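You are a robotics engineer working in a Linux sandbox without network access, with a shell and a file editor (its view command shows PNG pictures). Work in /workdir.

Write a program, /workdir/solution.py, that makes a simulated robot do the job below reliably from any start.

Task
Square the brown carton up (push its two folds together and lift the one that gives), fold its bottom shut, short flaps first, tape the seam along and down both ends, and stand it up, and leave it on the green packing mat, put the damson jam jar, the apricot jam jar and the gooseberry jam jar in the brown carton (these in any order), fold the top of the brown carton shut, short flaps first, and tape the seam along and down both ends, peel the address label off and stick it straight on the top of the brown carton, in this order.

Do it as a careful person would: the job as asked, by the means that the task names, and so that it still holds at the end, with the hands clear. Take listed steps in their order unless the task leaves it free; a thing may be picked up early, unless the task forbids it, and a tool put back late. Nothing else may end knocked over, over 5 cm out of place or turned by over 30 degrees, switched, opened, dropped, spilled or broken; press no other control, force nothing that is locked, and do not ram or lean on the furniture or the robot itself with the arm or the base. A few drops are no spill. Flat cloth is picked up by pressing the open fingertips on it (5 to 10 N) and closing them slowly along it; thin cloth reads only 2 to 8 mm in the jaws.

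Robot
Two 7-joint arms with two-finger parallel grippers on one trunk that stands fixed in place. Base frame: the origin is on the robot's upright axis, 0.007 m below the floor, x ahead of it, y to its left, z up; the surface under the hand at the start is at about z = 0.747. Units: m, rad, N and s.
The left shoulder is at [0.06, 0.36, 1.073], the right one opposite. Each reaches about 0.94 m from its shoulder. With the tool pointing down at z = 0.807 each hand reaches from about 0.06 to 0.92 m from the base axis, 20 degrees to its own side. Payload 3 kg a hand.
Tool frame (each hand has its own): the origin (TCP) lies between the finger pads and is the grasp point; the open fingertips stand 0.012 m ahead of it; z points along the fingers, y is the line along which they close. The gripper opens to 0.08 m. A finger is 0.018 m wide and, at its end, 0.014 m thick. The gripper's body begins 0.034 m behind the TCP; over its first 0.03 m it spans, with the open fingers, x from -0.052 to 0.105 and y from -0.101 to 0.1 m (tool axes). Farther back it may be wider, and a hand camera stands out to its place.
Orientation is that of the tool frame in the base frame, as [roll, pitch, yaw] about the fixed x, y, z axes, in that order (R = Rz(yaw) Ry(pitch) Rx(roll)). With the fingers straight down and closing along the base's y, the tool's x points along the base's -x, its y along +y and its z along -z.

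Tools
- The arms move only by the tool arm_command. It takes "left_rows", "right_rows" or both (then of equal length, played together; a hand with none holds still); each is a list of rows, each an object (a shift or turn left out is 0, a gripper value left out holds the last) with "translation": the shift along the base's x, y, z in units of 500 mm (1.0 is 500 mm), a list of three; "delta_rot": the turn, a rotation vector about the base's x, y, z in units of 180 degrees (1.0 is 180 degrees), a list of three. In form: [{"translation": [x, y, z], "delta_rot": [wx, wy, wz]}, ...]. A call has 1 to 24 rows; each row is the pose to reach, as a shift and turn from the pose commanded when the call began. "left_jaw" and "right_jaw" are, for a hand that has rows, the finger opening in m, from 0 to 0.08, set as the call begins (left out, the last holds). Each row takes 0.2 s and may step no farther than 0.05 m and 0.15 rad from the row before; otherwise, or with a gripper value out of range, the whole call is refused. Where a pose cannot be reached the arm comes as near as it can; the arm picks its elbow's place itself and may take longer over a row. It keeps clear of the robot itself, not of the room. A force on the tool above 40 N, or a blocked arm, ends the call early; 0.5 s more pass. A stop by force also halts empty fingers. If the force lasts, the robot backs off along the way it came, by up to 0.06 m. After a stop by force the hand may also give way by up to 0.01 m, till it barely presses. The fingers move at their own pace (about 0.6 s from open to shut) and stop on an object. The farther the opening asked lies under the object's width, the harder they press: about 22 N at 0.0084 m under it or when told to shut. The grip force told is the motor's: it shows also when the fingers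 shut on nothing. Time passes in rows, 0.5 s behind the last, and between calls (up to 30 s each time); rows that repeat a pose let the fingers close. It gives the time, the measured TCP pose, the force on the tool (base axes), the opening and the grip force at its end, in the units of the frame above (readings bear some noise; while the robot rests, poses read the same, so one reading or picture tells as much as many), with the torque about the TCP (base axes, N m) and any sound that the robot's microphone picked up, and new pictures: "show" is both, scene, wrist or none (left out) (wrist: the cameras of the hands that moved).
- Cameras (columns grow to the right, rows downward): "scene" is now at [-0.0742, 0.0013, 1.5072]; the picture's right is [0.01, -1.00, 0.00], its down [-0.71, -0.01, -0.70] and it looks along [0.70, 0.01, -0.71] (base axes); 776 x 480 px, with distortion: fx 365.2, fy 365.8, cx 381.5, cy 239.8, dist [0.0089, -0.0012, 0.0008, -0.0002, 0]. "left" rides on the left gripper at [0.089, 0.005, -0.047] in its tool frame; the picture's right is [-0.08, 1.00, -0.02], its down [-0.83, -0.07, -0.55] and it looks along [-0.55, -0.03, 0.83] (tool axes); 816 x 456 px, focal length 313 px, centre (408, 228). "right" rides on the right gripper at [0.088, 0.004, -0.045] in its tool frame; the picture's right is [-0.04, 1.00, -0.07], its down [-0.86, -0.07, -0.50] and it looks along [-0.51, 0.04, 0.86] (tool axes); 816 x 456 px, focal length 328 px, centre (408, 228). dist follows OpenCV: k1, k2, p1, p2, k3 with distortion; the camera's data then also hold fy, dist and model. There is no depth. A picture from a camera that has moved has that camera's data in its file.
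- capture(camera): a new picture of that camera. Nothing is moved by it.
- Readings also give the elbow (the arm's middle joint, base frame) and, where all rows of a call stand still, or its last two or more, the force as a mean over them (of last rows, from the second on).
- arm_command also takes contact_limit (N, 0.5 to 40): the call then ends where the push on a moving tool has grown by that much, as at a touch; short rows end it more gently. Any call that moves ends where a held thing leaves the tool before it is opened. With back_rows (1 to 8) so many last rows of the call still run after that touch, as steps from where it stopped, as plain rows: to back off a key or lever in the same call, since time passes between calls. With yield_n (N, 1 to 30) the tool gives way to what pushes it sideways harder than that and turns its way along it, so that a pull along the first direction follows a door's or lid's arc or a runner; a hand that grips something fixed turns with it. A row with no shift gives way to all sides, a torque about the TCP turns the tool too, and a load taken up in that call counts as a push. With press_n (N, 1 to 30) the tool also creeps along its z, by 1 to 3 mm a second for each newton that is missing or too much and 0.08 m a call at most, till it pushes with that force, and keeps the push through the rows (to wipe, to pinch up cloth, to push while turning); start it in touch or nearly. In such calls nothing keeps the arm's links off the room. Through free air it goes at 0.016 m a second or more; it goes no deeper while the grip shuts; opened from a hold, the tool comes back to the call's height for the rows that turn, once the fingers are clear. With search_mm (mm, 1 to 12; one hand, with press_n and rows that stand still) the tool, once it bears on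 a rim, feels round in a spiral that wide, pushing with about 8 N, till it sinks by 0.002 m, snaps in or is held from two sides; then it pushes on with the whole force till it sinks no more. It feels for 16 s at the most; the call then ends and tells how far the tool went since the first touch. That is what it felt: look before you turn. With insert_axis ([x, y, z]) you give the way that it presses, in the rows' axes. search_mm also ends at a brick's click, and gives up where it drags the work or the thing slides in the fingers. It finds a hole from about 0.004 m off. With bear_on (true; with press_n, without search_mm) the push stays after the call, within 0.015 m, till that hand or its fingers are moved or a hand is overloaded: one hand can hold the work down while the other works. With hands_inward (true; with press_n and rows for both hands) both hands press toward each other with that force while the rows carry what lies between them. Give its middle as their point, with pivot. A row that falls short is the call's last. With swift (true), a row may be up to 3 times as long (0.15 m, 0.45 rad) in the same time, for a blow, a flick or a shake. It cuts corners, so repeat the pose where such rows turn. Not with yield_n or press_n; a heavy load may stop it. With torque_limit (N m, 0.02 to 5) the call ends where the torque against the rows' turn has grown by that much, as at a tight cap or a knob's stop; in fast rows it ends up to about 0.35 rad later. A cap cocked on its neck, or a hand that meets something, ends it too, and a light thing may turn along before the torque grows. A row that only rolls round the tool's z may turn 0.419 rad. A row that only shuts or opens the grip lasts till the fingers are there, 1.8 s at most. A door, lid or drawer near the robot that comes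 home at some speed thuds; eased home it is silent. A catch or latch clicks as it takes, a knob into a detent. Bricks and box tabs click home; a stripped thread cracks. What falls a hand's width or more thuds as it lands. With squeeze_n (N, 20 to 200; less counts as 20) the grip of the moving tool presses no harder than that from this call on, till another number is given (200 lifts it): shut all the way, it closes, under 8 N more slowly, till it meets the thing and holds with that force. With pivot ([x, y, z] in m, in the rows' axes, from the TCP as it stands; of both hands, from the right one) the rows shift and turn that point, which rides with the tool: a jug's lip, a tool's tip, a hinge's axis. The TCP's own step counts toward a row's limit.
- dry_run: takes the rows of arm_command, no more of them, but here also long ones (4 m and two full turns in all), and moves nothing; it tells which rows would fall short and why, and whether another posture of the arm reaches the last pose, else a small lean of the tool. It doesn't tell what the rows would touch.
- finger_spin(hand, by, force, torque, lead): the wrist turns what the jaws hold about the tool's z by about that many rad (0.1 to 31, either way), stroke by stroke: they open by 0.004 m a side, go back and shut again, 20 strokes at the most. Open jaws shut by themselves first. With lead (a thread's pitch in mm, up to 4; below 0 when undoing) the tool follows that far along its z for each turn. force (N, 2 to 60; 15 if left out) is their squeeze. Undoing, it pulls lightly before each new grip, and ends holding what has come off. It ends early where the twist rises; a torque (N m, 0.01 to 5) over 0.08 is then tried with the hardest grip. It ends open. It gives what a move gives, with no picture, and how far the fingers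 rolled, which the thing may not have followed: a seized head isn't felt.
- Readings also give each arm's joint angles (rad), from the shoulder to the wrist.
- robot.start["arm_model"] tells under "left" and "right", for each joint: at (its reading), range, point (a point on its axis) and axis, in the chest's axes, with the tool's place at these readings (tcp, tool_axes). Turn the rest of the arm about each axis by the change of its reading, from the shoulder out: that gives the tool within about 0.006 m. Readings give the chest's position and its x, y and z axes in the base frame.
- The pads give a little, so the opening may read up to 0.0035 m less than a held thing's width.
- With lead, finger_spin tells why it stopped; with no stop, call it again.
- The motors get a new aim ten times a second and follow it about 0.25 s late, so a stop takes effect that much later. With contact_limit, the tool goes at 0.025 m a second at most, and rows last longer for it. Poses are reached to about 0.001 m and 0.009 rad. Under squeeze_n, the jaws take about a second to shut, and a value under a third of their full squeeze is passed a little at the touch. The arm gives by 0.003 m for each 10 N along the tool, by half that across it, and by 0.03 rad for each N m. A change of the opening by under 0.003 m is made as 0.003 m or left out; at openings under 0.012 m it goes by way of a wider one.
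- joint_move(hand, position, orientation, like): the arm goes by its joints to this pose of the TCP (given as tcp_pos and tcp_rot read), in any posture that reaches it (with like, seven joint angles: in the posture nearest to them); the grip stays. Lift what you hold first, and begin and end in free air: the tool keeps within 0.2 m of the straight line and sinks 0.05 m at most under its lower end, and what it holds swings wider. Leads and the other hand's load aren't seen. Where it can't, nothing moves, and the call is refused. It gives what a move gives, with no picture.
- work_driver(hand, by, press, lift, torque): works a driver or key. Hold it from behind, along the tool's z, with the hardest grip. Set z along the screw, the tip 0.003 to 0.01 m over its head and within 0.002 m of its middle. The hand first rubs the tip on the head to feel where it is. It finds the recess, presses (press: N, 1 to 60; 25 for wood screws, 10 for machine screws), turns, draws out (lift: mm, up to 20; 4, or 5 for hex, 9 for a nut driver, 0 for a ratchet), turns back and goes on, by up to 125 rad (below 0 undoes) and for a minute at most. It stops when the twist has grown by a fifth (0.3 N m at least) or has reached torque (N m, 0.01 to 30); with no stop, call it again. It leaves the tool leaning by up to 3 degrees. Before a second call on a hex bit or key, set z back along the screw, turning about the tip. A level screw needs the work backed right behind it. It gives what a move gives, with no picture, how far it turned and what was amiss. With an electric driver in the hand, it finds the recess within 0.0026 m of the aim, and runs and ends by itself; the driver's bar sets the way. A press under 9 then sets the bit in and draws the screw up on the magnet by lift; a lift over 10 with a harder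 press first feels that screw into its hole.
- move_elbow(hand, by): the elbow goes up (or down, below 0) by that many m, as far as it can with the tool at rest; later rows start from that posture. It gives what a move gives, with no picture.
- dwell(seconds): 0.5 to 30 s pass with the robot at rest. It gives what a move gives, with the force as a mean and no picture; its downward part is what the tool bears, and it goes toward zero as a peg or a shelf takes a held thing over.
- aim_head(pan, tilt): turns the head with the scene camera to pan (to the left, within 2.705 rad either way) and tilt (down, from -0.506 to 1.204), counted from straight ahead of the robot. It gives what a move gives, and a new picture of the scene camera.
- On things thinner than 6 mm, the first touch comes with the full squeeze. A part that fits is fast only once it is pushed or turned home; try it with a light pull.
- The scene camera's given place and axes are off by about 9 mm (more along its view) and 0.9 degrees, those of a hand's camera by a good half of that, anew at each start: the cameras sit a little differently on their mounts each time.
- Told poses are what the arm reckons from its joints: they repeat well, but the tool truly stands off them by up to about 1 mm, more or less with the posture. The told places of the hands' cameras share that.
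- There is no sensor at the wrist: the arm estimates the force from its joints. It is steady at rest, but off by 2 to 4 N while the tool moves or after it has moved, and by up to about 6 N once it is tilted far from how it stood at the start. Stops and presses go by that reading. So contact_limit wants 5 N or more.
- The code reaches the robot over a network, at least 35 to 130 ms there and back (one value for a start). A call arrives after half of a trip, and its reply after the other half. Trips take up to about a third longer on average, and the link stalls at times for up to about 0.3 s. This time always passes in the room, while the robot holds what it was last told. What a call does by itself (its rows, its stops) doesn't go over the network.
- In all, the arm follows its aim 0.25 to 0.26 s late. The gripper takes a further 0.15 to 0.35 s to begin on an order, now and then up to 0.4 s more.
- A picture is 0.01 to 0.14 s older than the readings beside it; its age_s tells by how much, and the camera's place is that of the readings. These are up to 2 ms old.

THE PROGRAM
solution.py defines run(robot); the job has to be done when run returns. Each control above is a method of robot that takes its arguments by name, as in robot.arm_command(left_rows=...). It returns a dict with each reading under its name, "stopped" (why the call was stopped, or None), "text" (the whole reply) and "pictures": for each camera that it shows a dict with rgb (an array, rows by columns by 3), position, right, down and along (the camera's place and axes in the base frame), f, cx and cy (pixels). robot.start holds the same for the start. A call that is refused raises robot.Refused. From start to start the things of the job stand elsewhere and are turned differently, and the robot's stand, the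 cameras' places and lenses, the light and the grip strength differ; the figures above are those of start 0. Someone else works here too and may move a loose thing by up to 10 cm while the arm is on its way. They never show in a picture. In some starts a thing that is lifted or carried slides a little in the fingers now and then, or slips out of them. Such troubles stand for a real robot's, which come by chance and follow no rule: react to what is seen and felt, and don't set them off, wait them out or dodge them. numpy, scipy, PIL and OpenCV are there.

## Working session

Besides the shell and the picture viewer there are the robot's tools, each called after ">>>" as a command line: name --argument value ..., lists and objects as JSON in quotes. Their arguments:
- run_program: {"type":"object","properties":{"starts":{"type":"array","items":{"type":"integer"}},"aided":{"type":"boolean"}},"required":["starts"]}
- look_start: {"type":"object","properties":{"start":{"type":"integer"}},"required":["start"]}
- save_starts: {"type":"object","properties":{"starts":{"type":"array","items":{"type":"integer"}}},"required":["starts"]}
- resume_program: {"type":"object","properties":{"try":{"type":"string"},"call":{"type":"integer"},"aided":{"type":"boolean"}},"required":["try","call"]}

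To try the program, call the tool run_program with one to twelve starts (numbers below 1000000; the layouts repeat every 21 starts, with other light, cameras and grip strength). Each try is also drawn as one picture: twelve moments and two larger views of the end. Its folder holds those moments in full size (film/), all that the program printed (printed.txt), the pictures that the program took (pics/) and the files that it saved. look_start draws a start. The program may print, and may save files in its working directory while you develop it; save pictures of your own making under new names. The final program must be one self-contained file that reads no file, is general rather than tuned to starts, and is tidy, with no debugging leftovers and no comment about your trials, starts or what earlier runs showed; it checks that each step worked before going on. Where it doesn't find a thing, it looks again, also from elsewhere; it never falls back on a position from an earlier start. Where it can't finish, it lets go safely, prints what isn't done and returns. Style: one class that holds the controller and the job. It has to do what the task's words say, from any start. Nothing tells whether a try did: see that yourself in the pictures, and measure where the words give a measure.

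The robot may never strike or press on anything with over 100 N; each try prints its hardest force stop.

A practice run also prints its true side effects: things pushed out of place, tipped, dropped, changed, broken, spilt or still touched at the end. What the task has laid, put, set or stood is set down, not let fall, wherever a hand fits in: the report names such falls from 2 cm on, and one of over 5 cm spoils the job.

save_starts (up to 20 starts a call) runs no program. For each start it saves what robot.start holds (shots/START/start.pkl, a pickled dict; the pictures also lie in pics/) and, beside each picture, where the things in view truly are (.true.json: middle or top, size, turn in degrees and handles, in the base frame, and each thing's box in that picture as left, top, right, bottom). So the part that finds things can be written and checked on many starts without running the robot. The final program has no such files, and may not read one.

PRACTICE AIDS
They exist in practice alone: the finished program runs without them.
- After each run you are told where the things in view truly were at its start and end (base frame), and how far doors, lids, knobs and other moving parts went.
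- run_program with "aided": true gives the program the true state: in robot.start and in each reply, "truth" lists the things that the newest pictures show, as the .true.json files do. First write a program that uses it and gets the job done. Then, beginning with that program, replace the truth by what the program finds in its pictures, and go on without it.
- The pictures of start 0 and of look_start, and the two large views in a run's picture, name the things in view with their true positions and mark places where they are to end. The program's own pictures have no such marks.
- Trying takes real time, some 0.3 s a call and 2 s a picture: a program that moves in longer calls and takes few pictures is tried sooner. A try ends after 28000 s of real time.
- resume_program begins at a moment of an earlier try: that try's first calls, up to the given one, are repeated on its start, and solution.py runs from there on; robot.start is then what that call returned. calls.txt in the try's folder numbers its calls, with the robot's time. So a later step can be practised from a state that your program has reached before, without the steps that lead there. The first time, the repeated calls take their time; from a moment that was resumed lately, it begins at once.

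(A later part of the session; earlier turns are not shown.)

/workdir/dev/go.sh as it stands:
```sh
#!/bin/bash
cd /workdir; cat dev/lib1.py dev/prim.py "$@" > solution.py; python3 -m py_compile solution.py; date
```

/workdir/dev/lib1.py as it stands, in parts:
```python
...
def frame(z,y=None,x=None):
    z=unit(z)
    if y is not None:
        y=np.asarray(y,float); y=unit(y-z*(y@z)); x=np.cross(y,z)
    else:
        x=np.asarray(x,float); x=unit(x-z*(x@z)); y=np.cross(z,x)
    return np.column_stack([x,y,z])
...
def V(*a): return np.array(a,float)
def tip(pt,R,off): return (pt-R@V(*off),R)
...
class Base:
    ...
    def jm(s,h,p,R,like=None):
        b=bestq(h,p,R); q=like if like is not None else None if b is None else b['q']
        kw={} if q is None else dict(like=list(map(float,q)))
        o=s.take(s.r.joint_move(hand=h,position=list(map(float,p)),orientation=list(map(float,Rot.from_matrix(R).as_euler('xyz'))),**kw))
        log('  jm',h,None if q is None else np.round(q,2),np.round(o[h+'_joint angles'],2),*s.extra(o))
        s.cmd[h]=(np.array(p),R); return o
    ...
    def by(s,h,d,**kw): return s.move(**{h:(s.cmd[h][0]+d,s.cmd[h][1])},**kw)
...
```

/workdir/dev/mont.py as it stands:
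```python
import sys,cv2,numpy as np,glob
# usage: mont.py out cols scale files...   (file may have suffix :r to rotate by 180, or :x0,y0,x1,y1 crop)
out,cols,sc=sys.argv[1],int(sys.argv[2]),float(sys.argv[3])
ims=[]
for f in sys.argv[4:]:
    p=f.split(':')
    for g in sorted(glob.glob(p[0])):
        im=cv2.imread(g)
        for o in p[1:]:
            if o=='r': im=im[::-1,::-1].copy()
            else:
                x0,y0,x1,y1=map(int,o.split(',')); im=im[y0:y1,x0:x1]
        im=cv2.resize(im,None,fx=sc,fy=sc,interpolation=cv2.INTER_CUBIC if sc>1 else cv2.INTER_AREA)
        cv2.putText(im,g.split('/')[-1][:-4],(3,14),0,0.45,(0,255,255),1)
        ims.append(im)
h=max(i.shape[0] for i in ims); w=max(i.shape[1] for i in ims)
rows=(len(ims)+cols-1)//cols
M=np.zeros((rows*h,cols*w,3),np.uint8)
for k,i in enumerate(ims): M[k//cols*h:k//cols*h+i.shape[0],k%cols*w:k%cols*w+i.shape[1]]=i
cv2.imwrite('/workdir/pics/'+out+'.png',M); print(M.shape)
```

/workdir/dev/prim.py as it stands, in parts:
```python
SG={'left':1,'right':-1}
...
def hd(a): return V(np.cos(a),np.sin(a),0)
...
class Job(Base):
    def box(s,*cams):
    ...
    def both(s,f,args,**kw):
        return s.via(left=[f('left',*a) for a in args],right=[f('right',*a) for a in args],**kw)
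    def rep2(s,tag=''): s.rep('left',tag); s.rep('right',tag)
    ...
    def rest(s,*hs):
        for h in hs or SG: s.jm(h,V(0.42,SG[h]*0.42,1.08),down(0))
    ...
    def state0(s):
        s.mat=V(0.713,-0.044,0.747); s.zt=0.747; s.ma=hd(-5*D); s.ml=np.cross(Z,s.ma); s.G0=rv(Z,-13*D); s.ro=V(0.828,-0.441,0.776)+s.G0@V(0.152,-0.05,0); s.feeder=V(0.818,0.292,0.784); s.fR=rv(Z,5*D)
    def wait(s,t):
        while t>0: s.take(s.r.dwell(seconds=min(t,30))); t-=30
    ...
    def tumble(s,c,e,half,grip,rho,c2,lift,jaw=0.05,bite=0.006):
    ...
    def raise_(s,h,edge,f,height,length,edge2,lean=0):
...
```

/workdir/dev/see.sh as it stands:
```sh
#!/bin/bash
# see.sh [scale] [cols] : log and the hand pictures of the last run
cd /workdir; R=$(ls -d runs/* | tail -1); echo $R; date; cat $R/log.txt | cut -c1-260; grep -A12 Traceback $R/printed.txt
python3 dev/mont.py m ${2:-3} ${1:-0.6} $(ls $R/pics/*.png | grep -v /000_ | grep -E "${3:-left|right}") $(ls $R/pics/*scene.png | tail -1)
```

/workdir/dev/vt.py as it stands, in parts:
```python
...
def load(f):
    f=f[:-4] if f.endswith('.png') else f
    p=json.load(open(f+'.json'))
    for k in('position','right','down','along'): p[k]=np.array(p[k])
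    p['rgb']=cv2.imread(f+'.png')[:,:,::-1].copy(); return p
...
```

View /workdir/start0/pics/000_scene.png

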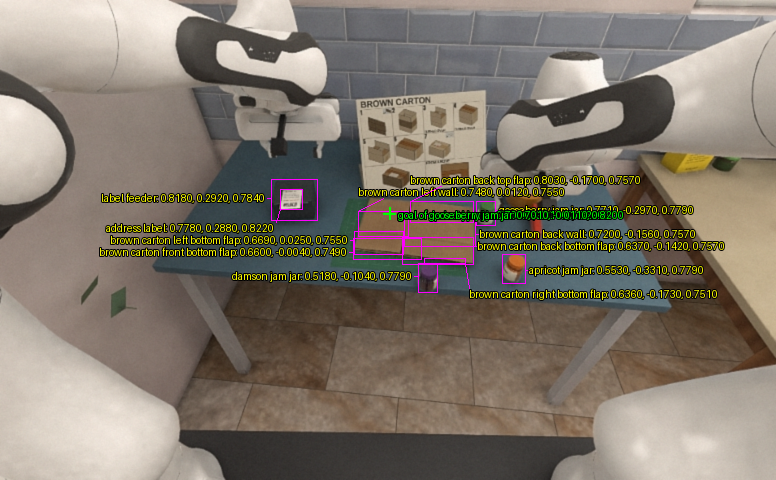

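```bash
cd /workdir && tail -32 runs/035_start0/calls.txt | cut -c1-200; ls runs/035_start0 runs/035_start0/pics | head -60; python3 -c "
import json
for t in json.load(open('shots/0/pics/000_scene.true.json'))['things']: print(t)
"
```

```text
274 465.7 s arm_command
275 468.1 s arm_command
276 468.2 s capture
277 470.9 s joint_move
278 473.8 s joint_move
279 475.0 s arm_command
280 477.1 s arm_command
281 482.6 s arm_command
282 483.8 s arm_command
283 485.1 s arm_command
284 486.7 s arm_command
285 488.3 s arm_command
286 491.6 s joint_move
287 491.7 s capture
288 491.9 s capture
289 497.7 s joint_move
290 499.1 s arm_command
291 500.4 s arm_command
292 501.8 s arm_command
293 501.9 s capture
294 503.8 s arm_command
295 503.9 s capture
296 505.9 s arm_command
297 506.1 s capture
298 508.1 s arm_command
299 508.2 s capture
300 509.6 s arm_command
301 509.8 s capture
302 511.2 s arm_command
303 512.5 s arm_command
304 512.6 s capture
305 512.8 s capture
runs/035_start0:
calls.txt
film
film.png
hist.pkl
log.txt
pics
printed.txt
solution.py

runs/035_start0/pics:
323_scene.json
323_scene.png
330_right.json
330_right.png
342_scene.json
342_scene.png
343_right.json
343_right.png
348_scene.json
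348_scene.png
350_scene.json
350_scene.png
352_scene.json
352_scene.png
354_scene.json
354_scene.png
356_scene.json
356_scene.png
359_scene.json
359_scene.png
360_right.json
360_right.png
{'name': 'brown carton', 'centre': [0.743, -0.018, 0.749], 'size': [0.2, 0.096, 0.004], 'yaw': -99.0, 'tilt': 0, 'foot_top_z': [0.747, 0.75]}
{'name': 'green packing mat', 'top': [0.713, -0.044, 0.747], 'size': [0.38, 0.3], 'yaw': -95.0}
{'name': 'damson jam jar', 'centre': [0.518, -0.104, 0.779], 'size': [0.049, 0.049, 0.064], 'yaw': 65.0, 'tilt': 0, 'foot_top_z': [0.747, 0.811], 'box': [418, 263, 437, 292]}
{'name': 'brown carton inside', 'top': [0.701, -0.011, 0.82], 'size': [0.188, 0.128], 'yaw': -99.0}
{'name': 'apricot jam jar', 'centre': [0.553, -0.331, 0.779], 'size': [0.049, 0.049, 0.064], 'yaw': 151.0, 'tilt': 0, 'foot_top_z': [0.747, 0.811], 'box': [502, 254, 525, 283]}
{'name': 'gooseberry jam jar', 'centre': [0.771, -0.297, 0.779], 'size': [0.049, 0.049, 0.064], 'yaw': -94.0, 'tilt': 0, 'foot_top_z': [0.747, 0.811], 'box': [476, 201, 495, 225]}
{'name': 'address label', 'centre': [0.778, 0.288, 0.822], 'size': [0.058, 0.087, 0.0], 'yaw': -85.0, 'tilt': 0, 'foot_top_z': [0.821, 0.823], 'box': [280, 189, 302, 209]}
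{'name': 'brown carton right bottom flap', 'centre': [0.636, -0.173, 0.751], 'handles': [[0.613, -0.146, 0.75]], 'moves': 'turns', 'axis': [0.16, 0.99, -0.03], 'pivot': [0.671, -0.179, 0.751], 'now': -0.0, 'shut_open': [90.0, 0.0], 'box': [424, 258, 465, 263]}
{'name': 'brown carton back bottom flap', 'centre': [0.637, -0.142, 0.757], 'handles': [[0.605, -0.17, 0.757]], 'moves': 'turns', 'axis': [-0.16, -0.99, 0.0], 'pivot': [0.672, -0.148, 0.757], 'now': 0.0, 'shut_open': [90.0, 0.0], 'box': [402, 237, 473, 264]}
{'name': 'brown carton right wall', 'centre': [0.715, -0.186, 0.751], 'moves': 'turns', 'axis': [-0.99, 0.16, 0.0], 'pivot': [0.726, -0.117, 0.75], 'now': 2.0, 'shut_open': [90.0, 0.0]}
{'name': 'brown carton back wall', 'centre': [0.72, -0.156, 0.757], 'moves': 'turns', 'axis': [-0.99, 0.16, 0.0], 'pivot': [0.704, -0.255, 0.755], 'now': 178.0, 'shut_open': [90.0, 0.0], 'box': [404, 215, 475, 246]}
{'name': 'brown carton left bottom flap', 'centre': [0.669, 0.025, 0.755], 'handles': [[0.638, 0.007, 0.756]], 'moves': 'turns', 'axis': [-0.16, -0.99, 0.03], 'pivot': [0.704, 0.019, 0.755], 'now': 0.0, 'shut_open': [90.0, 0.0], 'box': [354, 231, 403, 254]}
{'name': 'label feeder', 'centre': [0.818, 0.292, 0.784], 'size': [0.12, 0.118, 0.075], 'yaw': -85.0, 'tilt': 0, 'foot_top_z': [0.747, 0.822], 'box': [271, 179, 317, 220]}
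{'name': 'brown carton front bottom flap', 'centre': [0.66, -0.004, 0.749], 'handles': [[0.639, 0.032, 0.749]], 'moves': 'turns', 'axis': [0.16, 0.99, 0.0], 'pivot': [0.695, -0.01, 0.749], 'now': 0.0, 'shut_open': [90.0, 0.0], 'box': [353, 238, 421, 259]}
{'name': 'brown carton left wall', 'centre': [0.748, 0.012, 0.755], 'moves': 'turns', 'axis': [-0.99, 0.16, 0.0], 'pivot': [0.736, -0.057, 0.756], 'now': 2.0, 'shut_open': [90.0, 0.0], 'box': [358, 211, 408, 236]}
{'name': 'brown carton back top flap', 'centre': [0.803, -0.17, 0.757], 'handles': [[0.83, -0.174, 0.757]], 'moves': 'turns', 'axis': [0.16, 0.99, 0.0], 'pivot': [0.767, -0.164, 0.757], 'now': 0.0, 'shut_open': [90.0, 0.0], 'box': [410, 201, 473, 222]}
```

```bash
cd /workdir && cat > dev/e7.py <<'E'
def run(robot):
    s=Job(robot); s.state0(); zt=s.zt
    s.by('right',0.1*Z-0.05*Y); s.rest('right'); c,B=s.box('scene')
    c=V(0.7194,-0.0411,0.8505)
    s.jm('right',V(0.53,c[1],zt+0.33),frame(X,x=-Y))
    s.raise_('right',V(c[0]+0.05,c[1],zt),X,0.2054,0.164,V(0.566,-0.06,zt)); s.box('scene','right')
E
dev/go.sh dev/e7.py
```

```text
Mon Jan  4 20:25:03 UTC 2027
```

>>> resume_program --try "035_start0" --call 288 --aided true

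```text
start 0: the program ran to its end; ended at 513 s after 21 calls; force stops 1, the hardest at 46 N; side effects: none; picture: runs/036_start0/film.png
truly, at the start (base frame, m): brown carton middle [0.743, -0.018, 0.749], turned -99.0 degrees; green packing mat top [0.713, -0.044, 0.747], turned -95.0 degrees; damson jam jar middle [0.518, -0.104, 0.779], turned 65.0 degrees; brown carton inside top [0.701, -0.011, 0.82], turned -99.0 degrees; apricot jam jar middle [0.553, -0.331, 0.779], turned 151.0 degrees; gooseberry jam jar middle [0.771, -0.297, 0.779], turned -94.0 degrees; address label middle [0.778, 0.288, 0.822], turned -85.0 degrees; brown carton right bottom flap middle [0.636, -0.173, 0.751], turned to -0.0 degrees (shut 90.0, open 0.0); brown carton back bottom flap middle [0.637, -0.142, 0.757], turned to 0.0 degrees (shut 90.0, open 0.0); brown carton right wall middle [0.715, -0.186, 0.751], turned to 2.0 degrees (shut 90.0, open 0.0); brown carton back wall middle [0.72, -0.156, 0.757], turned to 178.0 degrees (shut 90.0, open 0.0); brown carton left bottom flap middle [0.669, 0.025, 0.755], turned to 0.0 degrees (shut 90.0, open 0.0); label feeder middle [0.818, 0.292, 0.784], turned -85.0 degrees; brown carton front bottom flap middle [0.66, -0.004, 0.749], turned to 0.0 degrees (shut 90.0, open 0.0); brown carton left wall middle [0.748, 0.012, 0.755], turned to 2.0 degrees (shut 90.0, open 0.0); brown carton back top flap middle [0.803, -0.17, 0.757], turned to 0.0 degrees (shut 90.0, open 0.0)
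truly, at the end (base frame, m): brown carton middle [0.699, 0.028, 0.866], turned -179.0 degrees; damson jam jar middle [0.503, -0.508, 0.779], turned 31.0 degrees; brown carton inside top [0.7, -0.044, 0.908], turned -179.0 degrees; gooseberry jam jar middle [0.495, -0.588, 0.779], turned -125.0 degrees; address label middle [0.778, 0.288, 0.822], turned -85.0 degrees; brown carton left bottom flap middle [0.764, -0.042, 0.906], turned to 96.0 degrees (shut 90.0, open 0.0); brown carton back bottom flap middle [0.695, -0.08, 0.914], turned to 90.4 degrees (shut 90.0, open 0.0); brown carton front bottom flap middle [0.7, -0.008, 0.914], turned to 90.5 degrees (shut 90.0, open 0.0); brown carton left wall middle [0.799, -0.043, 0.866], turned to 87.6 degrees (shut 90.0, open 0.0); brown carton back wall middle [0.695, -0.116, 0.866], turned to 92.4 degrees (shut 90.0, open 0.0); brown carton right bottom flap middle [0.631, -0.046, 0.907], turned to 95.4 degrees (shut 90.0, open 0.0); brown carton left top flap middle [0.799, -0.043, 0.786], turned to -0.0 degrees (shut 90.0, open 0.0); brown carton right wall middle [0.596, -0.045, 0.866], turned to 87.6 degrees (shut 90.0, open 0.0); brown carton back top flap middle [0.695, -0.116, 0.782], turned to -0.6 degrees (shut 90.0, open 0.0); brown carton front top flap middle [0.699, 0.027, 0.782], turned to 1.3 degrees (shut 90.0, open 0.0); brown carton right top flap middle [0.596, -0.045, 0.786], turned to 0.0 degrees (shut 90.0, open 0.0)
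truly, parts that move: brown carton right bottom flap turns from 90 (shut) to 0 (open) degrees: -0 at the start, -0 to 95.8 on the way, 95.4 at the end; brown carton back bottom flap turns from 90 (shut) to 0 (open) degrees: 0 at the start, 0 to 90.4 on the way, 90.4 at the end; brown carton right wall turns from 90 (shut) to 0 (open) degrees: 2 at the start, 2 to 87.6 on the way, 87.6 at the end; brown carton back wall turns from 90 (shut) to 0 (open) degrees: 178 at the start, 92.4 to 178 on the way, 92.4 at the end; brown carton left bottom flap turns from 90 (shut) to 0 (open) degrees: 0 at the start, 0 to 96 on the way, 96 at the end; brown carton front bottom flap turns from 90 (shut) to 0 (open) degrees: 0 at the start, 0 to 90.5 on the way, 90.5 at the end; brown carton left wall turns from 90 (shut) to 0 (open) degrees: 2 at the start, 2 to 87.6 on the way, 87.6 at the end; brown carton back top flap turns from 90 (shut) to 0 (open) degrees: 0 at the start, -0.7 to 0.6 on the way, -0.6 at the end
```

```bash
cd /workdir && dev/see.sh 0.6 3 'scene|right'
```

```text
runs/036_start0
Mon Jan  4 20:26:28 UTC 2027
  ! 1 right hand out of reach, approached as far as the arm can: row 1 (row 1: the arm is stretched; short by 0.013 m and 0.0 rad)
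  jm right [-0.18 -0.58  0.01  2.61  0.01  1.11 -0.17] [-0.16 -0.58 -0.01  2.61  0.    1.11 -0.17]
3  A bb=90.4 bw=92.4 rb=95.8
   box unseen
  jm right [ 0.68 -0.04  0.12  2.48 -2.2   1.1   1.03] [ 0.61 -0.05  0.2   2.48 -2.2   1.1   1.03]
  jm right [ 0.78  0.32 -0.02  2.37 -2.32  1.25  1.25] [ 0.76  0.32  0.    2.37 -2.32  1.25  1.25]
8 pinch r [ 0.62  -0.041  0.952] e [ 0.2 -0.3  0.1] F [-2.2, -2.2, 2.3] w 0.0 17.2 q [ 0.7  0.4 -0.   2.2 -2.4  1.2  1.2]
9  A bb=90.4 fb=90.5 ft=1.3 lt=0 lw=87.6 rt=-0 rw=87.6
   box [ 0.7099 -0.0448  0.8661] l [ 1.    0.01 -0.  ] a [-0.  0. -1.] res 0.001
10  r [ 0.659 -0.046  0.994] e [0.5 0.3 0.3] F [-1.0, -1.0, 2.1] w 0.0 16.5 q [ 0.6  0.3 -0.1  2.  -2.1  0.6  0.9]
11  A bb=90.4 bt=-0.1 bw=92.4 fb=90.5 ft=1.3 lt=0 lw=87.6 rb=95.8 rt=-0 rw=87.6
   box [ 0.71   -0.0447  0.8661] l [1.   0.01 0.  ] a [ 0. -0. -1.] res 0.002
12  r [ 0.707 -0.05   0.998] e [-0.3  0.3 -0.4] F [-0.7, 1.3, 2.0] w 0.0 16.7 q [ 0.4  0.4  0.   1.9 -1.2  0.3 -0.1]
13  A bb=90.4 bt=-0.1 bw=92.4 fb=90.5 ft=1.3 lt=0 lw=87.6 rb=95.8 rt=-0 rw=87.6
   box [ 0.71   -0.0447  0.8661] l [1.   0.01 0.  ] a [ 0. -0. -1.] res 0.002
14  r [ 0.749 -0.055  0.964] e [-0.2  0.5 -0.3] F [1.2, 0.5, 1.8] w 0.0 16.9 q [ 0.2  0.6  0.3  1.6 -0.6  0.7 -0.8]
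15  A bb=90.4 bt=-0.1 bw=92.4 fb=90.5 ft=1.3 lt=0 lw=87.6 rb=95.8 rt=-0 rw=87.6
   box [ 0.71   -0.0447  0.8661] l [1.   0.01 0.  ] a [ 0. -0. -1.] res 0.002
  ! 16 stopped in row 6 (right hand): the force on the tool passed its limit at 46 N (the readings are from after the stop); the commanded pose is now the measured one
16  r [ 0.772 -0.056  0.929] e [0. 0. 0.] F [-0.2, -0.9, 1.6] w 0.0003 0.1 q [ 0.2  0.9  0.4  1.1 -0.3  1.1 -1. ]
17  A bb=90.4 bt=-0.7 bw=92.4 fb=90.5 ft=1.4 lt=-0 lw=87.6 rb=95.4 rt=0 rw=87.6
   box [ 0.7175 -0.044   0.866 ] l [1.   0.01 0.  ] a [ 0. -0. -1.] res 0.002
21  A bb=90.4 bt=-0.6 bw=92.4 fb=90.5 ft=1.3 lb=96 lt=-0 lw=87.6 rb=95.4 rt=0 rw=87.6
   box [ 0.6972 -0.044   0.866 ] l [1.   0.01 0.  ] a [ 0.  0. -1.] res 0.002
(1152, 1470, 3)
```

View /workdir/pics/m.png

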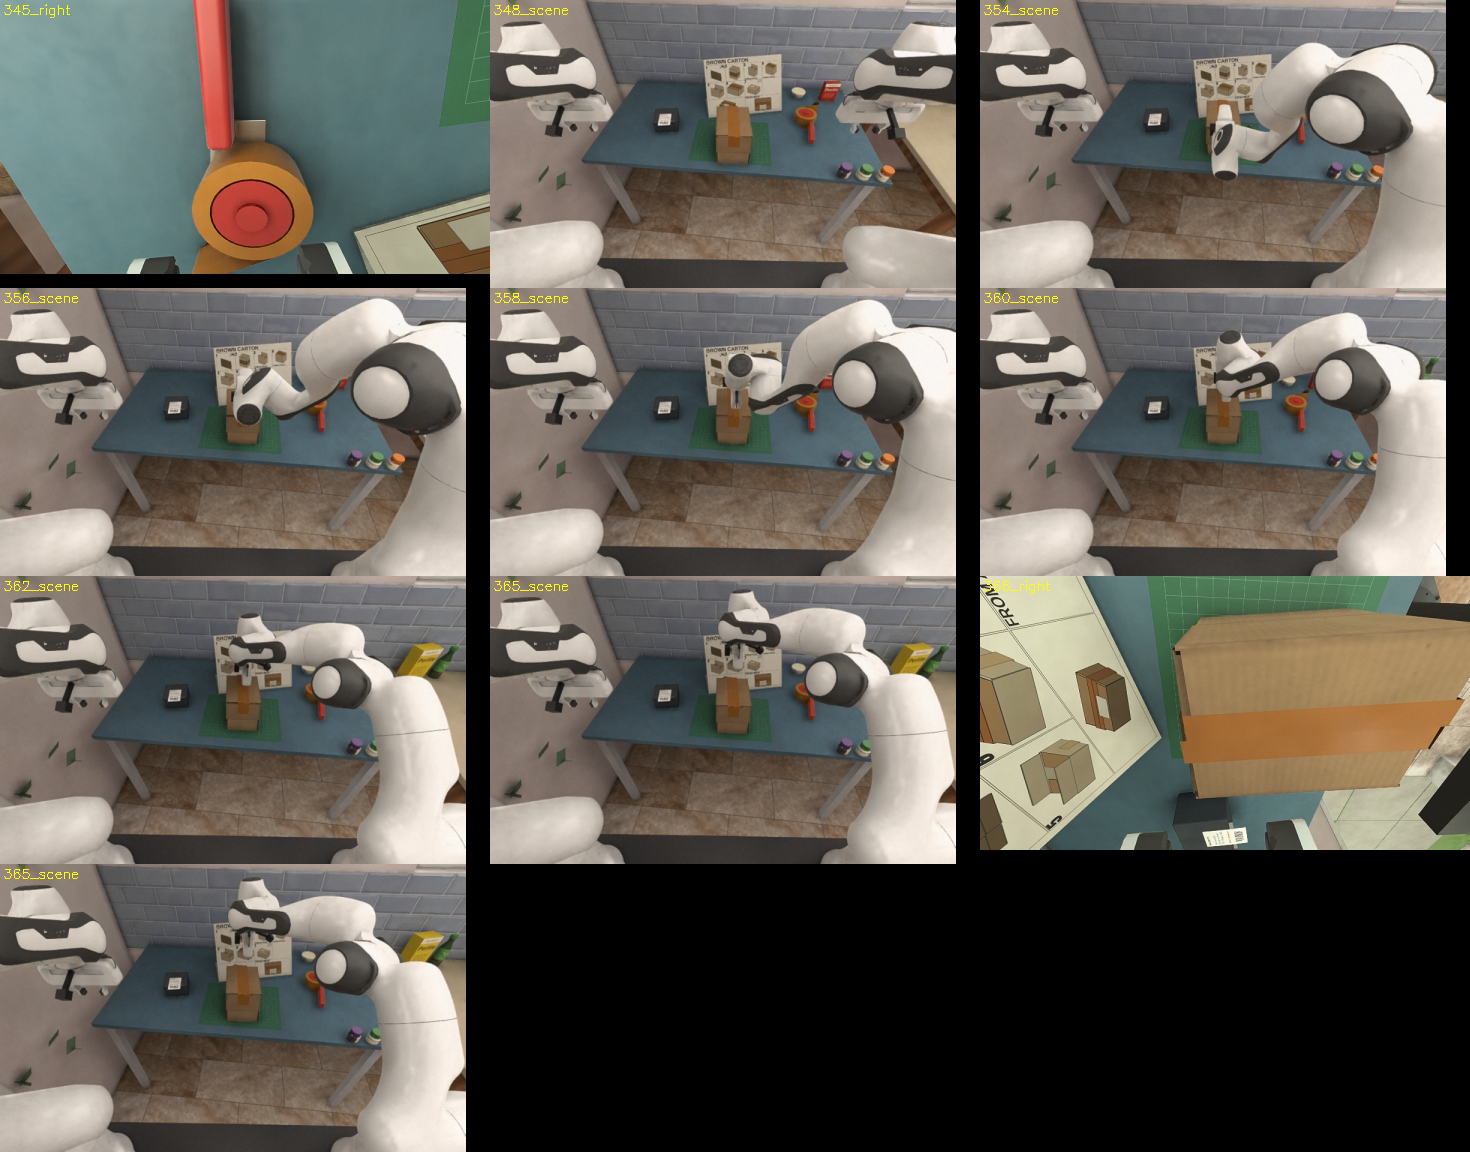

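```bash
cd /workdir && sed -n 255,295p runs/036_start0/calls.txt; echo; sed -n 255,278p runs/035_start0/calls.txt; head -3 runs/036_start0/calls.txt; cat runs/035_start0/log.txt | cut -c1-200; cat runs/036_start0/printed.txt
```

```text
255 426.1 s arm_command
256 427.1 s arm_command
257 428.6 s arm_command
258 431.6 s arm_command
259 433.8 s arm_command
260 435.9 s arm_command
261 437.3 s arm_command
262 439.2 s arm_command
263 440.9 s arm_command
264 442.7 s arm_command
265 444.9 s arm_command
266 447.9 s arm_command
267 450.2 s arm_command
268 453.0 s arm_command
269 453.2 s capture
270 454.6 s arm_command
271 459.6 s arm_command
272 461.9 s arm_command
273 463.7 s arm_command
274 465.7 s arm_command
275 468.1 s arm_command
276 468.2 s capture
277 470.9 s joint_move
278 471.0 s joint_move
279 472.4 s arm_command
280 474.4 s arm_command
281 477.3 s arm_command
282 478.1 s arm_command
283 479.3 s arm_command
284 481.1 s arm_command
285 482.8 s arm_command
286 486.2 s joint_move
287 486.3 s capture
288 486.5 s capture
289 487.5 s arm_command
290 491.7 s joint_move
291 491.9 s capture
292 495.7 s joint_move
293 497.2 s joint_move
294 498.5 s arm_command
295 499.8 s arm_command

255 426.1 s arm_command
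256 427.1 s arm_command
257 428.6 s arm_command
258 431.6 s arm_command
259 433.8 s arm_command
260 435.9 s arm_command
261 437.3 s arm_command
262 439.2 s arm_command
263 440.9 s arm_command
264 442.7 s arm_command
265 444.9 s arm_command
266 447.9 s arm_command
267 450.2 s arm_command
268 453.0 s arm_command
269 453.2 s capture
270 454.6 s arm_command
271 459.6 s arm_command
272 461.9 s arm_command
273 463.7 s arm_command
274 465.7 s arm_command
275 468.1 s arm_command
276 468.2 s capture
277 470.9 s joint_move
278 473.8 s joint_move
1 2.0 s joint_move
2 4.2 s joint_move
3 4.3 s capture
4 gun down r [ 0.79  -0.45   0.778] e [-1.  -1.1  1.7] F [1.5, 1.0, -0.5] w 0.022 22.0 q [-0.1  0.9  0.   1.6 -0.1  0.3  0.2]
   T  {'name': 'red tape gun', 'centre': [0.83, -0.441, 0.776], 'yaw': -13.0, 'tilt': 0, 'foot_top_z': [0.747, 0.805], 'handles': [[0.735, -0.437, 0.776]]}
  jm left [ 0.21  0.48 -0.13  2.03  1.68  1.57 -0.15] [ 0.18  0.47 -0.09  2.04  1.67  1.55 -0.15]
  jm right [-0.23  0.48  0.19  2.04  1.47  1.54 -0.15] [-0.24  0.48  0.2   2.04  1.46  1.53 -0.14]
10 beside l [0.622 0.077 0.887] e [ 0.3 -0.4  1.1] F [-0.5, -0.8, 1.7] w 0.0496 0.2 q [ 0.2  0.7 -0.   1.9  1.7  1.5 -0.3]
10 beside r [ 0.622 -0.155  0.886] e [-0.2 -0.1  0.2] F [-2.3, -2.6, 1.2] w 0.0499 0.1 q [-0.2  0.7  0.2  2.   1.5  1.5 -0.3]
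11 squeeze l [0.623 0.047 0.886] e [1.4 6.1 0. ] F [-0.1, 10.4, 3.3] w 0.0496 0.2 q [ 0.2  0.7 -0.   1.9  1.8  1.5 -0.3]
11 squeeze r [ 0.623 -0.125  0.886] e [ 1.2 -5.8  0. ] F [-3.0, -10.1, 2.8] w 0.0499 0.0 q [-0.2  0.7  0.2  1.9  1.5  1.4 -0.3]
13 turned l [0.741 0.046 0.898] e [ 1.   5.9 -0.7] F [0.7, 8.3, 0.4] w 0.0496 0.6 q [ 0.2  1.  -0.   1.4  1.7  1.5  1.5]
13 turned r [ 0.741 -0.126  0.898] e [ 0.8 -5.6 -0.6] F [-2.6, -9.7, 0.3] w 0.0502 0.1 q [-0.1  1.   0.2  1.5  1.5  1.4  1.5]
14 down l [0.742 0.045 0.893] e [1.5 4.9 2.6] F [-2.3, 8.8, 8.3] w 0.0493 0.1 q [0.2 1.  0.  1.4 1.7 1.5 1.5]
14 down r [ 0.741 -0.127  0.892] e [ 1.  -7.   1.8] F [-3.1, -11.6, 3.7] w 0.0502 0.8 q [-0.1  1.   0.2  1.5  1.5  1.4  1.5]
  jm left [-0.18 -0.58  0.01  2.61  0.01  1.11 -0.17] [-0.16 -0.58 -0.01  2.61 -0.    1.11 -0.16]
19  A bb=90.4 bt=0.5 bw=92.4 fb=90.5 ft=1.1 lb=95.4 lt=0 lw=87.6 rb=94.4 rt=-0 rw=87.6
   box [ 0.7194 -0.0411  0.8505] l [ 0.    0.04 -1.  ] a [-1.  0.  0.] res 0.002
  jm right [ 0.78  0.32 -0.02  2.37 -2.32  1.25  1.25] [ 0.77  0.32 -0.    2.37 -2.32  1.25  1.25]
23 pinch r [ 0.619 -0.041  0.952] e [-0.3  0.1 -0.2] F [-1.6, -2.6, 4.1] w 0.0 16.7 q [ 0.7  0.4 -0.   2.2 -2.4  1.2  1.2]
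24  A bb=90.4 bt=0.5 bw=92.4 fb=90.5 ft=1.1 lb=95.1 lt=0 lw=87.6 rb=94.3 rt=0 rw=87.6
   box [0.7164 0.0012 0.8505] l [ 0.02  0.03 -1.  ] a [-0.81  0.59  0.  ] res 0.003
25  r [ 0.659 -0.046  0.994] e [0.1 0.3 0.2] F [-1.3, -0.6, 0.4] w 0.0 16.8 q [ 0.6  0.3 -0.1  2.  -2.1  0.6  0.9]
26  A bb=90.4 bt=0.5 bw=92.4 fb=90.5 ft=1.1 lb=95 lt=0 lw=87.6 rb=94.2 rt=0 rw=87.6
   box [0.7227 0.0004 0.8505] l [ 0.02  0.03 -1.  ] a [-0.83  0.56 -0.  ] res 0.002
27  r [ 0.707 -0.051  0.998] e [ 0.  -0.  -0.1] F [-0.6, -2.2, 1.8] w 0.0 16.9 q [ 0.4  0.4  0.   1.9 -1.2  0.3 -0.1]
28  A bb=90.4 bt=0.5 bw=92.4 fb=90.5 ft=1.1 lb=95 lt=0 lw=87.6 rb=94.2 rt=0 rw=87.6
   box [0.7227 0.0004 0.8505] l [ 0.02  0.03 -1.  ] a [-0.83  0.56 -0.  ] res 0.002
29  r [ 0.749 -0.055  0.97 ] e [-0.2 -0.   5.3] F [0.8, -0.2, 9.1] w 0.0 17.9 q [ 0.2  0.6  0.3  1.6 -0.6  0.7 -0.8]
30  A bb=90.4 bt=0.5 bw=92.4 fb=90.5 ft=1.1 lb=95 lw=87.6 rb=94.2 rt=0 rw=87.6
   box [0.7255 0.0005 0.851 ] l [ 0.01  0.04 -1.  ] a [-0.83  0.56  0.02] res 0.002
  ! 31 stopped in row 4 (right hand): the force on the tool passed its limit at 56 N (the readings are from after the stop); the commanded pose is now the measured one
31  r [ 0.765 -0.059  0.96 ] e [0. 0. 0.] F [1.6, 1.0, -1.1] w 0.0099 0.1 q [ 0.1  0.7  0.4  1.4 -0.4  0.9 -0.9]
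32  A bb=90.4 bt=0.5 bw=91.6 fb=90.5 ft=1.1 lb=94.8 lw=88.4 rb=93.6 rt=0 rw=88.4
   box [0.7222 0.0077 0.8505] l [ 0.02  0.02 -1.  ] a [-0.8   0.59 -0.  ] res 0.002
36  A bb=90.4 bt=0.5 bw=91.6 fb=90.5 ft=1.1 lb=94.8 lw=88.4 rb=93.6 rt=0 rw=88.4
   box [0.7177 0.0082 0.8505] l [ 0.02  0.02 -1.  ] a [-0.77  0.63 -0.  ] res 0.002
```

```bash
cd /workdir
cat > dev/e7.py <<'E'
def run(robot):
    s=Job(robot); s.state0(); zt=s.zt
    c=V(0.6617,-0.039,0.866)
    s.by('right',0.08*Z)
    s.tumble(c,Y,0.0745,(-0.04,0.02),45,V(0.72,-0.04,zt+0.1036),0.05); s.rest(); c,B=s.box('scene')
    c=V(0.7194,-0.0411,0.8505)
    s.jm('right',V(0.53,c[1],zt+0.33),frame(X,x=-Y))
    s.raise_('right',V(c[0]+0.05,c[1],zt),X,0.2054,0.164,V(0.566,-0.06,zt)); s.box('scene','right')
E
dev/go.sh dev/e7.py
```

```text
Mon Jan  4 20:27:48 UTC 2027
```

>>> resume_program --try "035_start0" --call 275 --aided true

```text
start 0: the program ran to its end; ended at 517 s after 31 calls; force stops 0; side effects: none; picture: runs/037_start0/film.png
truly, at the start (base frame, m): brown carton middle [0.743, -0.018, 0.749], turned -99.0 degrees; green packing mat top [0.713, -0.044, 0.747], turned -95.0 degrees; damson jam jar middle [0.518, -0.104, 0.779], turned 65.0 degrees; brown carton inside top [0.701, -0.011, 0.82], turned -99.0 degrees; apricot jam jar middle [0.553, -0.331, 0.779], turned 151.0 degrees; gooseberry jam jar middle [0.771, -0.297, 0.779], turned -94.0 degrees; address label middle [0.778, 0.288, 0.822], turned -85.0 degrees; brown carton right bottom flap middle [0.636, -0.173, 0.751], turned to -0.0 degrees (shut 90.0, open 0.0); brown carton back bottom flap middle [0.637, -0.142, 0.757], turned to 0.0 degrees (shut 90.0, open 0.0); brown carton right wall middle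 [0.715, -0.186, 0.751], turned to 2.0 degrees (shut 90.0, open 0.0); brown carton back wall middle [0.72, -0.156, 0.757], turned to 178.0 degrees (shut 90.0, open 0.0); brown carton left bottom flap middle [0.669, 0.025, 0.755], turned to 0.0 degrees (shut 90.0, open 0.0); label feeder middle [0.818, 0.292, 0.784], turned -85.0 degrees; brown carton front bottom flap middle [0.66, -0.004, 0.749], turned to 0.0 degrees (shut 90.0, open 0.0); brown carton left wall middle [0.748, 0.012, 0.755], turned to 2.0 degrees (shut 90.0, open 0.0); brown carton back top flap middle [0.803, -0.17, 0.757], turned to 0.0 degrees (shut 90.0, open 0.0)
truly, at the end (base frame, m): brown carton middle [0.671, 0.01, 0.797], turned -2.0 degrees; green packing mat top [0.713, -0.044, 0.747], turned -95.0 degrees; damson jam jar middle [0.503, -0.508, 0.779], turned 31.0 degrees; brown carton inside top [0.668, -0.062, 0.755], turned -2.0 degrees; gooseberry jam jar middle [0.495, -0.588, 0.779], turned -125.0 degrees; address label middle [0.778, 0.288, 0.822], turned -85.0 degrees; brown carton right top flap middle [0.773, -0.066, 0.877], turned to -0.2 degrees (shut 90.0, open 0.0); brown carton front top flap middle [0.671, 0.009, 0.881], turned to 1.2 degrees (shut 90.0, open 0.0); brown carton back top flap middle [0.671, -0.134, 0.881], turned to 0.4 degrees (shut 90.0, open 0.0); brown carton right wall middle [0.772, -0.066, 0.797], turned to 87.6 degrees (shut 90.0, open 0.0); brown carton back wall middle [0.671, -0.134, 0.797], turned to 92.4 degrees (shut 90.0, open 0.0); brown carton right bottom flap middle [0.737, -0.066, 0.754], turned to 93.1 degrees (shut 90.0, open 0.0); brown carton left top flap middle [0.569, -0.058, 0.877], turned to 0.0 degrees (shut 90.0, open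 0.0); brown carton back bottom flap middle [0.672, -0.098, 0.749], turned to 90.4 degrees (shut 90.0, open 0.0); brown carton front bottom flap middle [0.669, -0.026, 0.749], turned to 90.5 degrees (shut 90.0, open 0.0); brown carton left wall middle [0.569, -0.058, 0.797], turned to 87.6 degrees (shut 90.0, open 0.0)
truly, parts that move: brown carton right bottom flap turns from 90 (shut) to 0 (open) degrees: -0 at the start, -0 to 95.8 on the way, 93.1 at the end; brown carton back bottom flap turns from 90 (shut) to 0 (open) degrees: 0 at the start, 0 to 90.4 on the way, 90.4 at the end; brown carton right wall turns from 90 (shut) to 0 (open) degrees: 2 at the start, 2 to 87.6 on the way, 87.6 at the end; brown carton back wall turns from 90 (shut) to 0 (open) degrees: 178 at the start, 92.4 to 178 on the way, 92.4 at the end; brown carton left bottom flap turns from 90 (shut) to 0 (open) degrees: 0 at the start, 0 to 95.4 on the way, 94.5 at the end; brown carton front bottom flap turns from 90 (shut) to 0 (open) degrees: 0 at the start, 0 to 90.5 on the way, 90.5 at the end; brown carton left wall turns from 90 (shut) to 0 (open) degrees: 2 at the start, 2 to 87.6 on the way, 87.6 at the end; brown carton back top flap turns from 90 (shut) to 0 (open) degrees: 0 at the start, 0 to 0.6 on the way, 0.4 at the end
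```

```bash
cd /workdir && dev/see.sh 0.5 3 'scene|right'
```

```text
runs/037_start0
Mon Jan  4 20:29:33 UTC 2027
  jm left [ 0.21  0.48 -0.13  2.03  1.68  1.57 -0.15] [ 0.18  0.47 -0.1   2.04  1.67  1.55 -0.15]
  jm right [-0.23  0.48  0.19  2.04  1.47  1.54 -0.15] [-0.25  0.48  0.2   2.04  1.46  1.53 -0.14]
4 beside l [0.621 0.077 0.887] e [-0.5  0.1  1. ] F [0.2, 0.9, 1.3] w 0.0496 0.0 q [ 0.2  0.7 -0.   1.9  1.7  1.5 -0.3]
4 beside r [ 0.622 -0.155  0.886] e [0.2 0.4 0.3] F [-2.7, 0.3, 0.5] w 0.0499 0.1 q [-0.2  0.7  0.2  2.   1.5  1.5 -0.3]
5 squeeze l [0.623 0.046 0.886] e [ 0.9  5.5 -0.1] F [-1.9, 11.6, 3.7] w 0.0496 0.9 q [ 0.2  0.7 -0.   1.9  1.8  1.5 -0.3]
5 squeeze r [ 0.622 -0.125  0.886] e [ 0.7 -6.1  0.3] F [-2.5, -12.0, 3.1] w 0.0499 0.1 q [-0.2  0.7  0.2  2.   1.5  1.4 -0.3]
7 turned l [0.741 0.046 0.898] e [ 1.2  5.6 -0.2] F [-0.4, 9.2, 1.6] w 0.0496 0.4 q [ 0.2  1.  -0.   1.4  1.7  1.5  1.5]
7 turned r [ 0.741 -0.126  0.898] e [ 0.9 -6.1 -0.4] F [-2.5, -9.4, -0.7] w 0.0502 0.3 q [-0.1  1.   0.2  1.5  1.5  1.4  1.5]
8 down l [0.741 0.044 0.893] e [1.2 4.5 2.7] F [-1.1, 9.9, 9.0] w 0.0493 0.0 q [ 0.2  1.  -0.   1.4  1.7  1.5  1.5]
8 down r [ 0.741 -0.127  0.892] e [ 0.7 -7.3  1.5] F [-3.7, -12.1, 6.1] w 0.0505 1.1 q [-0.1  1.   0.2  1.5  1.5  1.4  1.5]
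  jm left [-0.18 -0.58  0.01  2.61  0.01  1.11 -0.17] [-0.17 -0.58  0.    2.61  0.    1.12 -0.17]
  jm right [-0.18 -0.58  0.01  2.61  0.01  1.11 -0.17] [-0.18 -0.58  0.01  2.61  0.    1.11 -0.17]
13  A bt=0.4
   box unseen
  jm right [ 0.68 -0.04  0.12  2.48 -2.2   1.1   1.03] [ 0.59 -0.04  0.22  2.48 -2.2   1.1   1.03]
  jm right [ 0.78  0.32 -0.02  2.37 -2.32  1.25  1.25] [ 0.76  0.32  0.    2.37 -2.32  1.26  1.25]
18 pinch r [ 0.62  -0.041  0.953] e [ 0.1 -0.1  0.2] F [-3.2, -2.4, 1.9] w 0.0034 22.7 q [ 0.7  0.4 -0.   2.2 -2.4  1.2  1.2]
19  A bb=90.4 bt=0.4 bw=92.4 fb=90.5 ft=1.2 lb=95.3 lt=0 lw=87.6 rt=-0 rw=87.6
   box [ 0.7188 -0.042   0.8508] l [-0.    0.04 -1.  ] a [-1.  0.  0.] res 0.002
20  r [ 0.659 -0.046  0.994] e [ 0.3 -0.7 -0.2] F [0.8, 0.5, 1.4] w 0.0034 22.4 q [ 0.6  0.3 -0.1  2.  -2.1  0.6  0.9]
21  A bb=90.4 bt=0.4 bw=92.4 fb=90.5 ft=1.2 lb=95.1 lt=0 rb=94 rt=-0.3 rw=87.6
   box [ 0.712  -0.0467  0.862 ] l [-0.38  0.05 -0.92] a [-0.92  0.    0.38] res 0.002
22  r [ 0.707 -0.051  0.998] e [ 0.3 -0.2 -0. ] F [-1.4, -2.2, 0.1] w 0.0034 21.9 q [ 0.4  0.4  0.   1.9 -1.2  0.3 -0.1]
23  A bb=90.4 bt=0.4 bw=92.4 fb=90.5 ft=1.2 lt=0 rb=93.6 rt=-1.4 rw=87.6
   box [ 0.708  -0.0523  0.855 ] l [-0.69  0.04 -0.72] a [-0.72  0.01  0.69] res 0.002
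24  r [ 0.749 -0.055  0.964] e [-0.2  0.5  0.3] F [1.9, -0.7, 0.8] w 0.0034 22.2 q [ 0.2  0.6  0.3  1.6 -0.6  0.6 -0.8]
25  A bb=90.4 bt=0.4 bw=92.4 fb=90.5 ft=1.2 lb=94.7 lt=0 rb=93.3 rt=-1 rw=87.6
   box [ 0.6947 -0.0565  0.832 ] l [-0.92  0.04 -0.4 ] a [-0.4   0.    0.92] res 0.002
26  r [ 0.772 -0.061  0.898] e [ 0.7 -0.7  0.5] F [0.3, 0.8, -0.9] w 0.0034 21.7 q [ 0.2  1.   0.4  1.1 -0.4  1.2 -1. ]
27  A bb=90.4 bt=0.4 bw=92.4 fb=90.5 ft=1.2 lt=0 lw=87.6 rb=93.2 rt=-0.2 rw=87.6
   box [ 0.6706 -0.0622  0.7974] l [-1.    0.04 -0.01] a [-0.01  0.    1.  ] res 0.002
31  A bb=90.4 bt=0.4 bw=92.4 fb=90.5 ft=1.2 lt=0 lw=87.6 rb=93.1 rt=-0.2 rw=87.6
   box [ 0.6708 -0.062   0.7969] l [-1.    0.04 -0.  ] a [-0. -0.  1.] res 0.001
(720, 1224, 3)
```

View /workdir/pics/m.png

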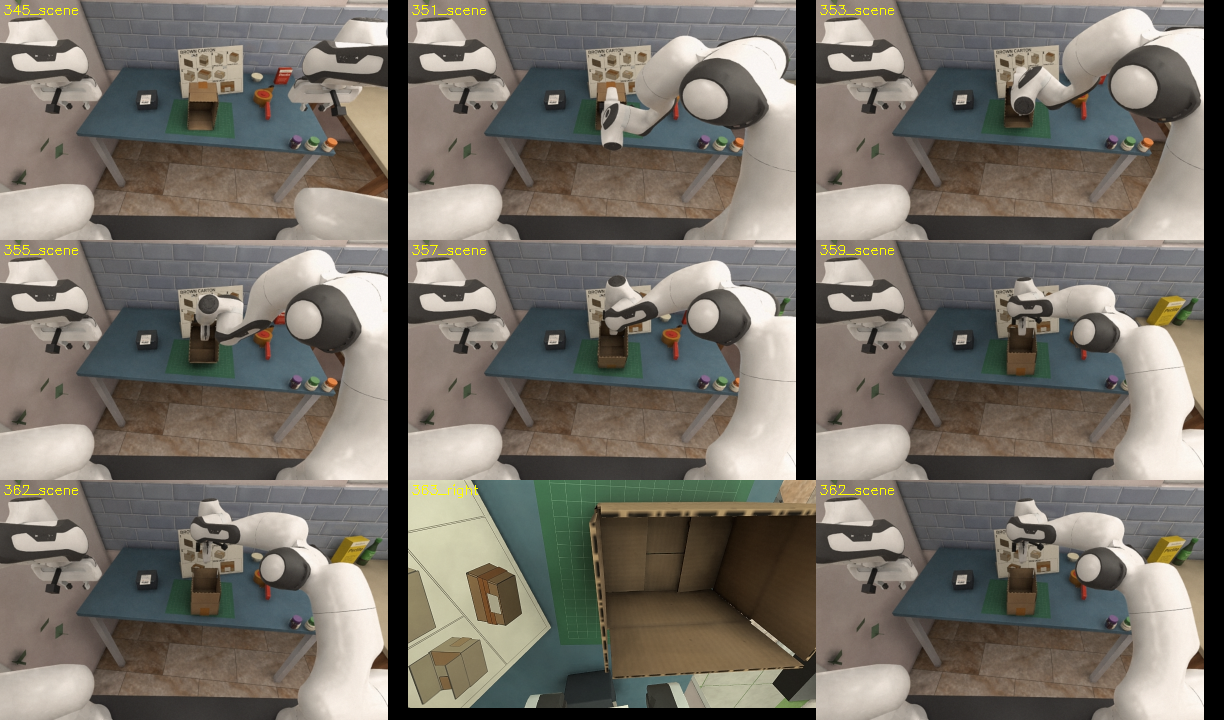

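```bash
cd /workdir
tail -1 runs/037_start0/calls.txt
cat >> dev/prim.py <<'E'
    def flappose(s,h,c,f,kind,a,r,side,tilt,w=0,up=0,edge=0.04):
        # f: seam direction (away); side +1: push the outer face (closing), -1: the inner face
        lat=SG[h]*np.cross(Z,f); R=frame(-Z*np.cos(tilt*D)-lat*np.sin(tilt*D),x=lat); a=a*D
        if kind=='long': out=lat; hinge=c+out*0.0718+0.048*Z; off=(-0.0085*side,0,0.012)
        else: out=-SG[h]*f; hinge=c+out*0.1018+0.0443*Z+lat*w; off=(0.0085,edge*np.sign(R[:,1]@out),0.012)
        return tip(hinge+up*Z+r*(Z*np.cos(a)-out*np.sin(a))+side*0.0018*(out*np.cos(a)+Z*np.sin(a)),R,off)
    def flare(s,c,f):
        L=lambda h,a,r,up=0: s.flappose(h,c,f,'long',a,r,-1,np.interp(a,(-90,0),(5,18)),up=up)
        for h in SG: s.jm(h,*L(h,-30,0.055,0.1))
        s.both(L,[(15,0.055,0.05),(15,0.055)],left_jaw=0.08,right_jaw=0.08)
        s.both(L,[(a,0.05) for a in range(0,-106,-15)],step=0.008); s.rep2('flared'); s.box(); s.wait(5)
        s.both(L,[(-90,0.05,0.03),(-60,0.05,0.1)],step=0.015); s.box()
        S=lambda h,a,r,up=0: s.flappose(h,c,f,'short',a,r,-1,5,0.01,up,-0.04)
        s.both(S,[(15,0.055,0.08),(15,0.055)])
        s.both(S,[(a,0.05) for a in range(0,-106,-15)],step=0.008); s.rep2('flared'); s.box(); s.wait(5)
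        s.both(S,[(-90,0.05,0.03),(-60,0.05,0.1)],step=0.015); s.rest(); s.box()
E
cat > dev/e7.py <<'E'
def run(robot):
    s=Job(robot); s.state0(); zt=s.zt
    s.rest('right'); s.flare(V(0.6708,-0.062,0.797),hd(-2*D))
E
dev/go.sh dev/e7.py
```

```text
306 517.1 s capture
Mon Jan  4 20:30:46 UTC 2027
```

>>> resume_program --try "037_start0" --call 306 --aided true

```text
start 0: the program ran to its end; ended at 557 s after 17 calls; force stops 0; side effects: none; picture: runs/038_start0/film.png
truly, at the start (base frame, m): brown carton middle [0.743, -0.018, 0.749], turned -99.0 degrees; green packing mat top [0.713, -0.044, 0.747], turned -95.0 degrees; damson jam jar middle [0.518, -0.104, 0.779], turned 65.0 degrees; brown carton inside top [0.701, -0.011, 0.82], turned -99.0 degrees; apricot jam jar middle [0.553, -0.331, 0.779], turned 151.0 degrees; gooseberry jam jar middle [0.771, -0.297, 0.779], turned -94.0 degrees; address label middle [0.778, 0.288, 0.822], turned -85.0 degrees; brown carton right bottom flap middle [0.636, -0.173, 0.751], turned to -0.0 degrees (shut 90.0, open 0.0); brown carton back bottom flap middle [0.637, -0.142, 0.757], turned to 0.0 degrees (shut 90.0, open 0.0); brown carton right wall middle [0.715, -0.186, 0.751], turned to 2.0 degrees (shut 90.0, open 0.0); brown carton back wall middle [0.72, -0.156, 0.757], turned to 178.0 degrees (shut 90.0, open 0.0); brown carton left bottom flap middle [0.669, 0.025, 0.755], turned to 0.0 degrees (shut 90.0, open 0.0); label feeder middle [0.818, 0.292, 0.784], turned -85.0 degrees; brown carton front bottom flap middle [0.66, -0.004, 0.749], turned to 0.0 degrees (shut 90.0, open 0.0); brown carton left wall middle [0.748, 0.012, 0.755], turned to 2.0 degrees (shut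 90.0, open 0.0); brown carton back top flap middle [0.803, -0.17, 0.757], turned to 0.0 degrees (shut 90.0, open 0.0)
truly, at the end (base frame, m): brown carton middle [0.77, 0.051, 0.797], turned -48.0 degrees; green packing mat top [0.713, -0.044, 0.747], turned -95.0 degrees; damson jam jar middle [0.503, -0.508, 0.779], turned 31.0 degrees; apricot jam jar middle [0.488, -0.667, 0.779], turned 151.0 degrees; gooseberry jam jar middle [0.495, -0.588, 0.779], turned -125.0 degrees; address label middle [0.778, 0.288, 0.822], turned -85.0 degrees
truly, parts that move: brown carton right bottom flap turns from 90 (shut) to 0 (open) degrees: -0 at the start, -0 to 95.8 on the way, 92.8 at the end; brown carton back bottom flap turns from 90 (shut) to 0 (open) degrees: 0 at the start, 0 to 90.4 on the way, 90.3 at the end; brown carton right wall turns from 90 (shut) to 0 (open) degrees: 2 at the start, 2 to 87.6 on the way, 87.6 at the end; brown carton back wall turns from 90 (shut) to 0 (open) degrees: 178 at the start, 92.4 to 178 on the way, 92.4 at the end; brown carton left bottom flap turns from 90 (shut) to 0 (open) degrees: 0 at the start, 0 to 96 on the way, 93.6 at the end; brown carton front bottom flap turns from 90 (shut) to 0 (open) degrees: 0 at the start, 0 to 90.5 on the way, 90.4 at the end; brown carton left wall turns from 90 (shut) to 0 (open) degrees: 2 at the start, 2 to 87.6 on the way, 87.6 at the end; brown carton back top flap turns from 90 (shut) to 0 (open) degrees: 0 at the start, -103.9 to 0.6 on the way, -59.8 at the end
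```

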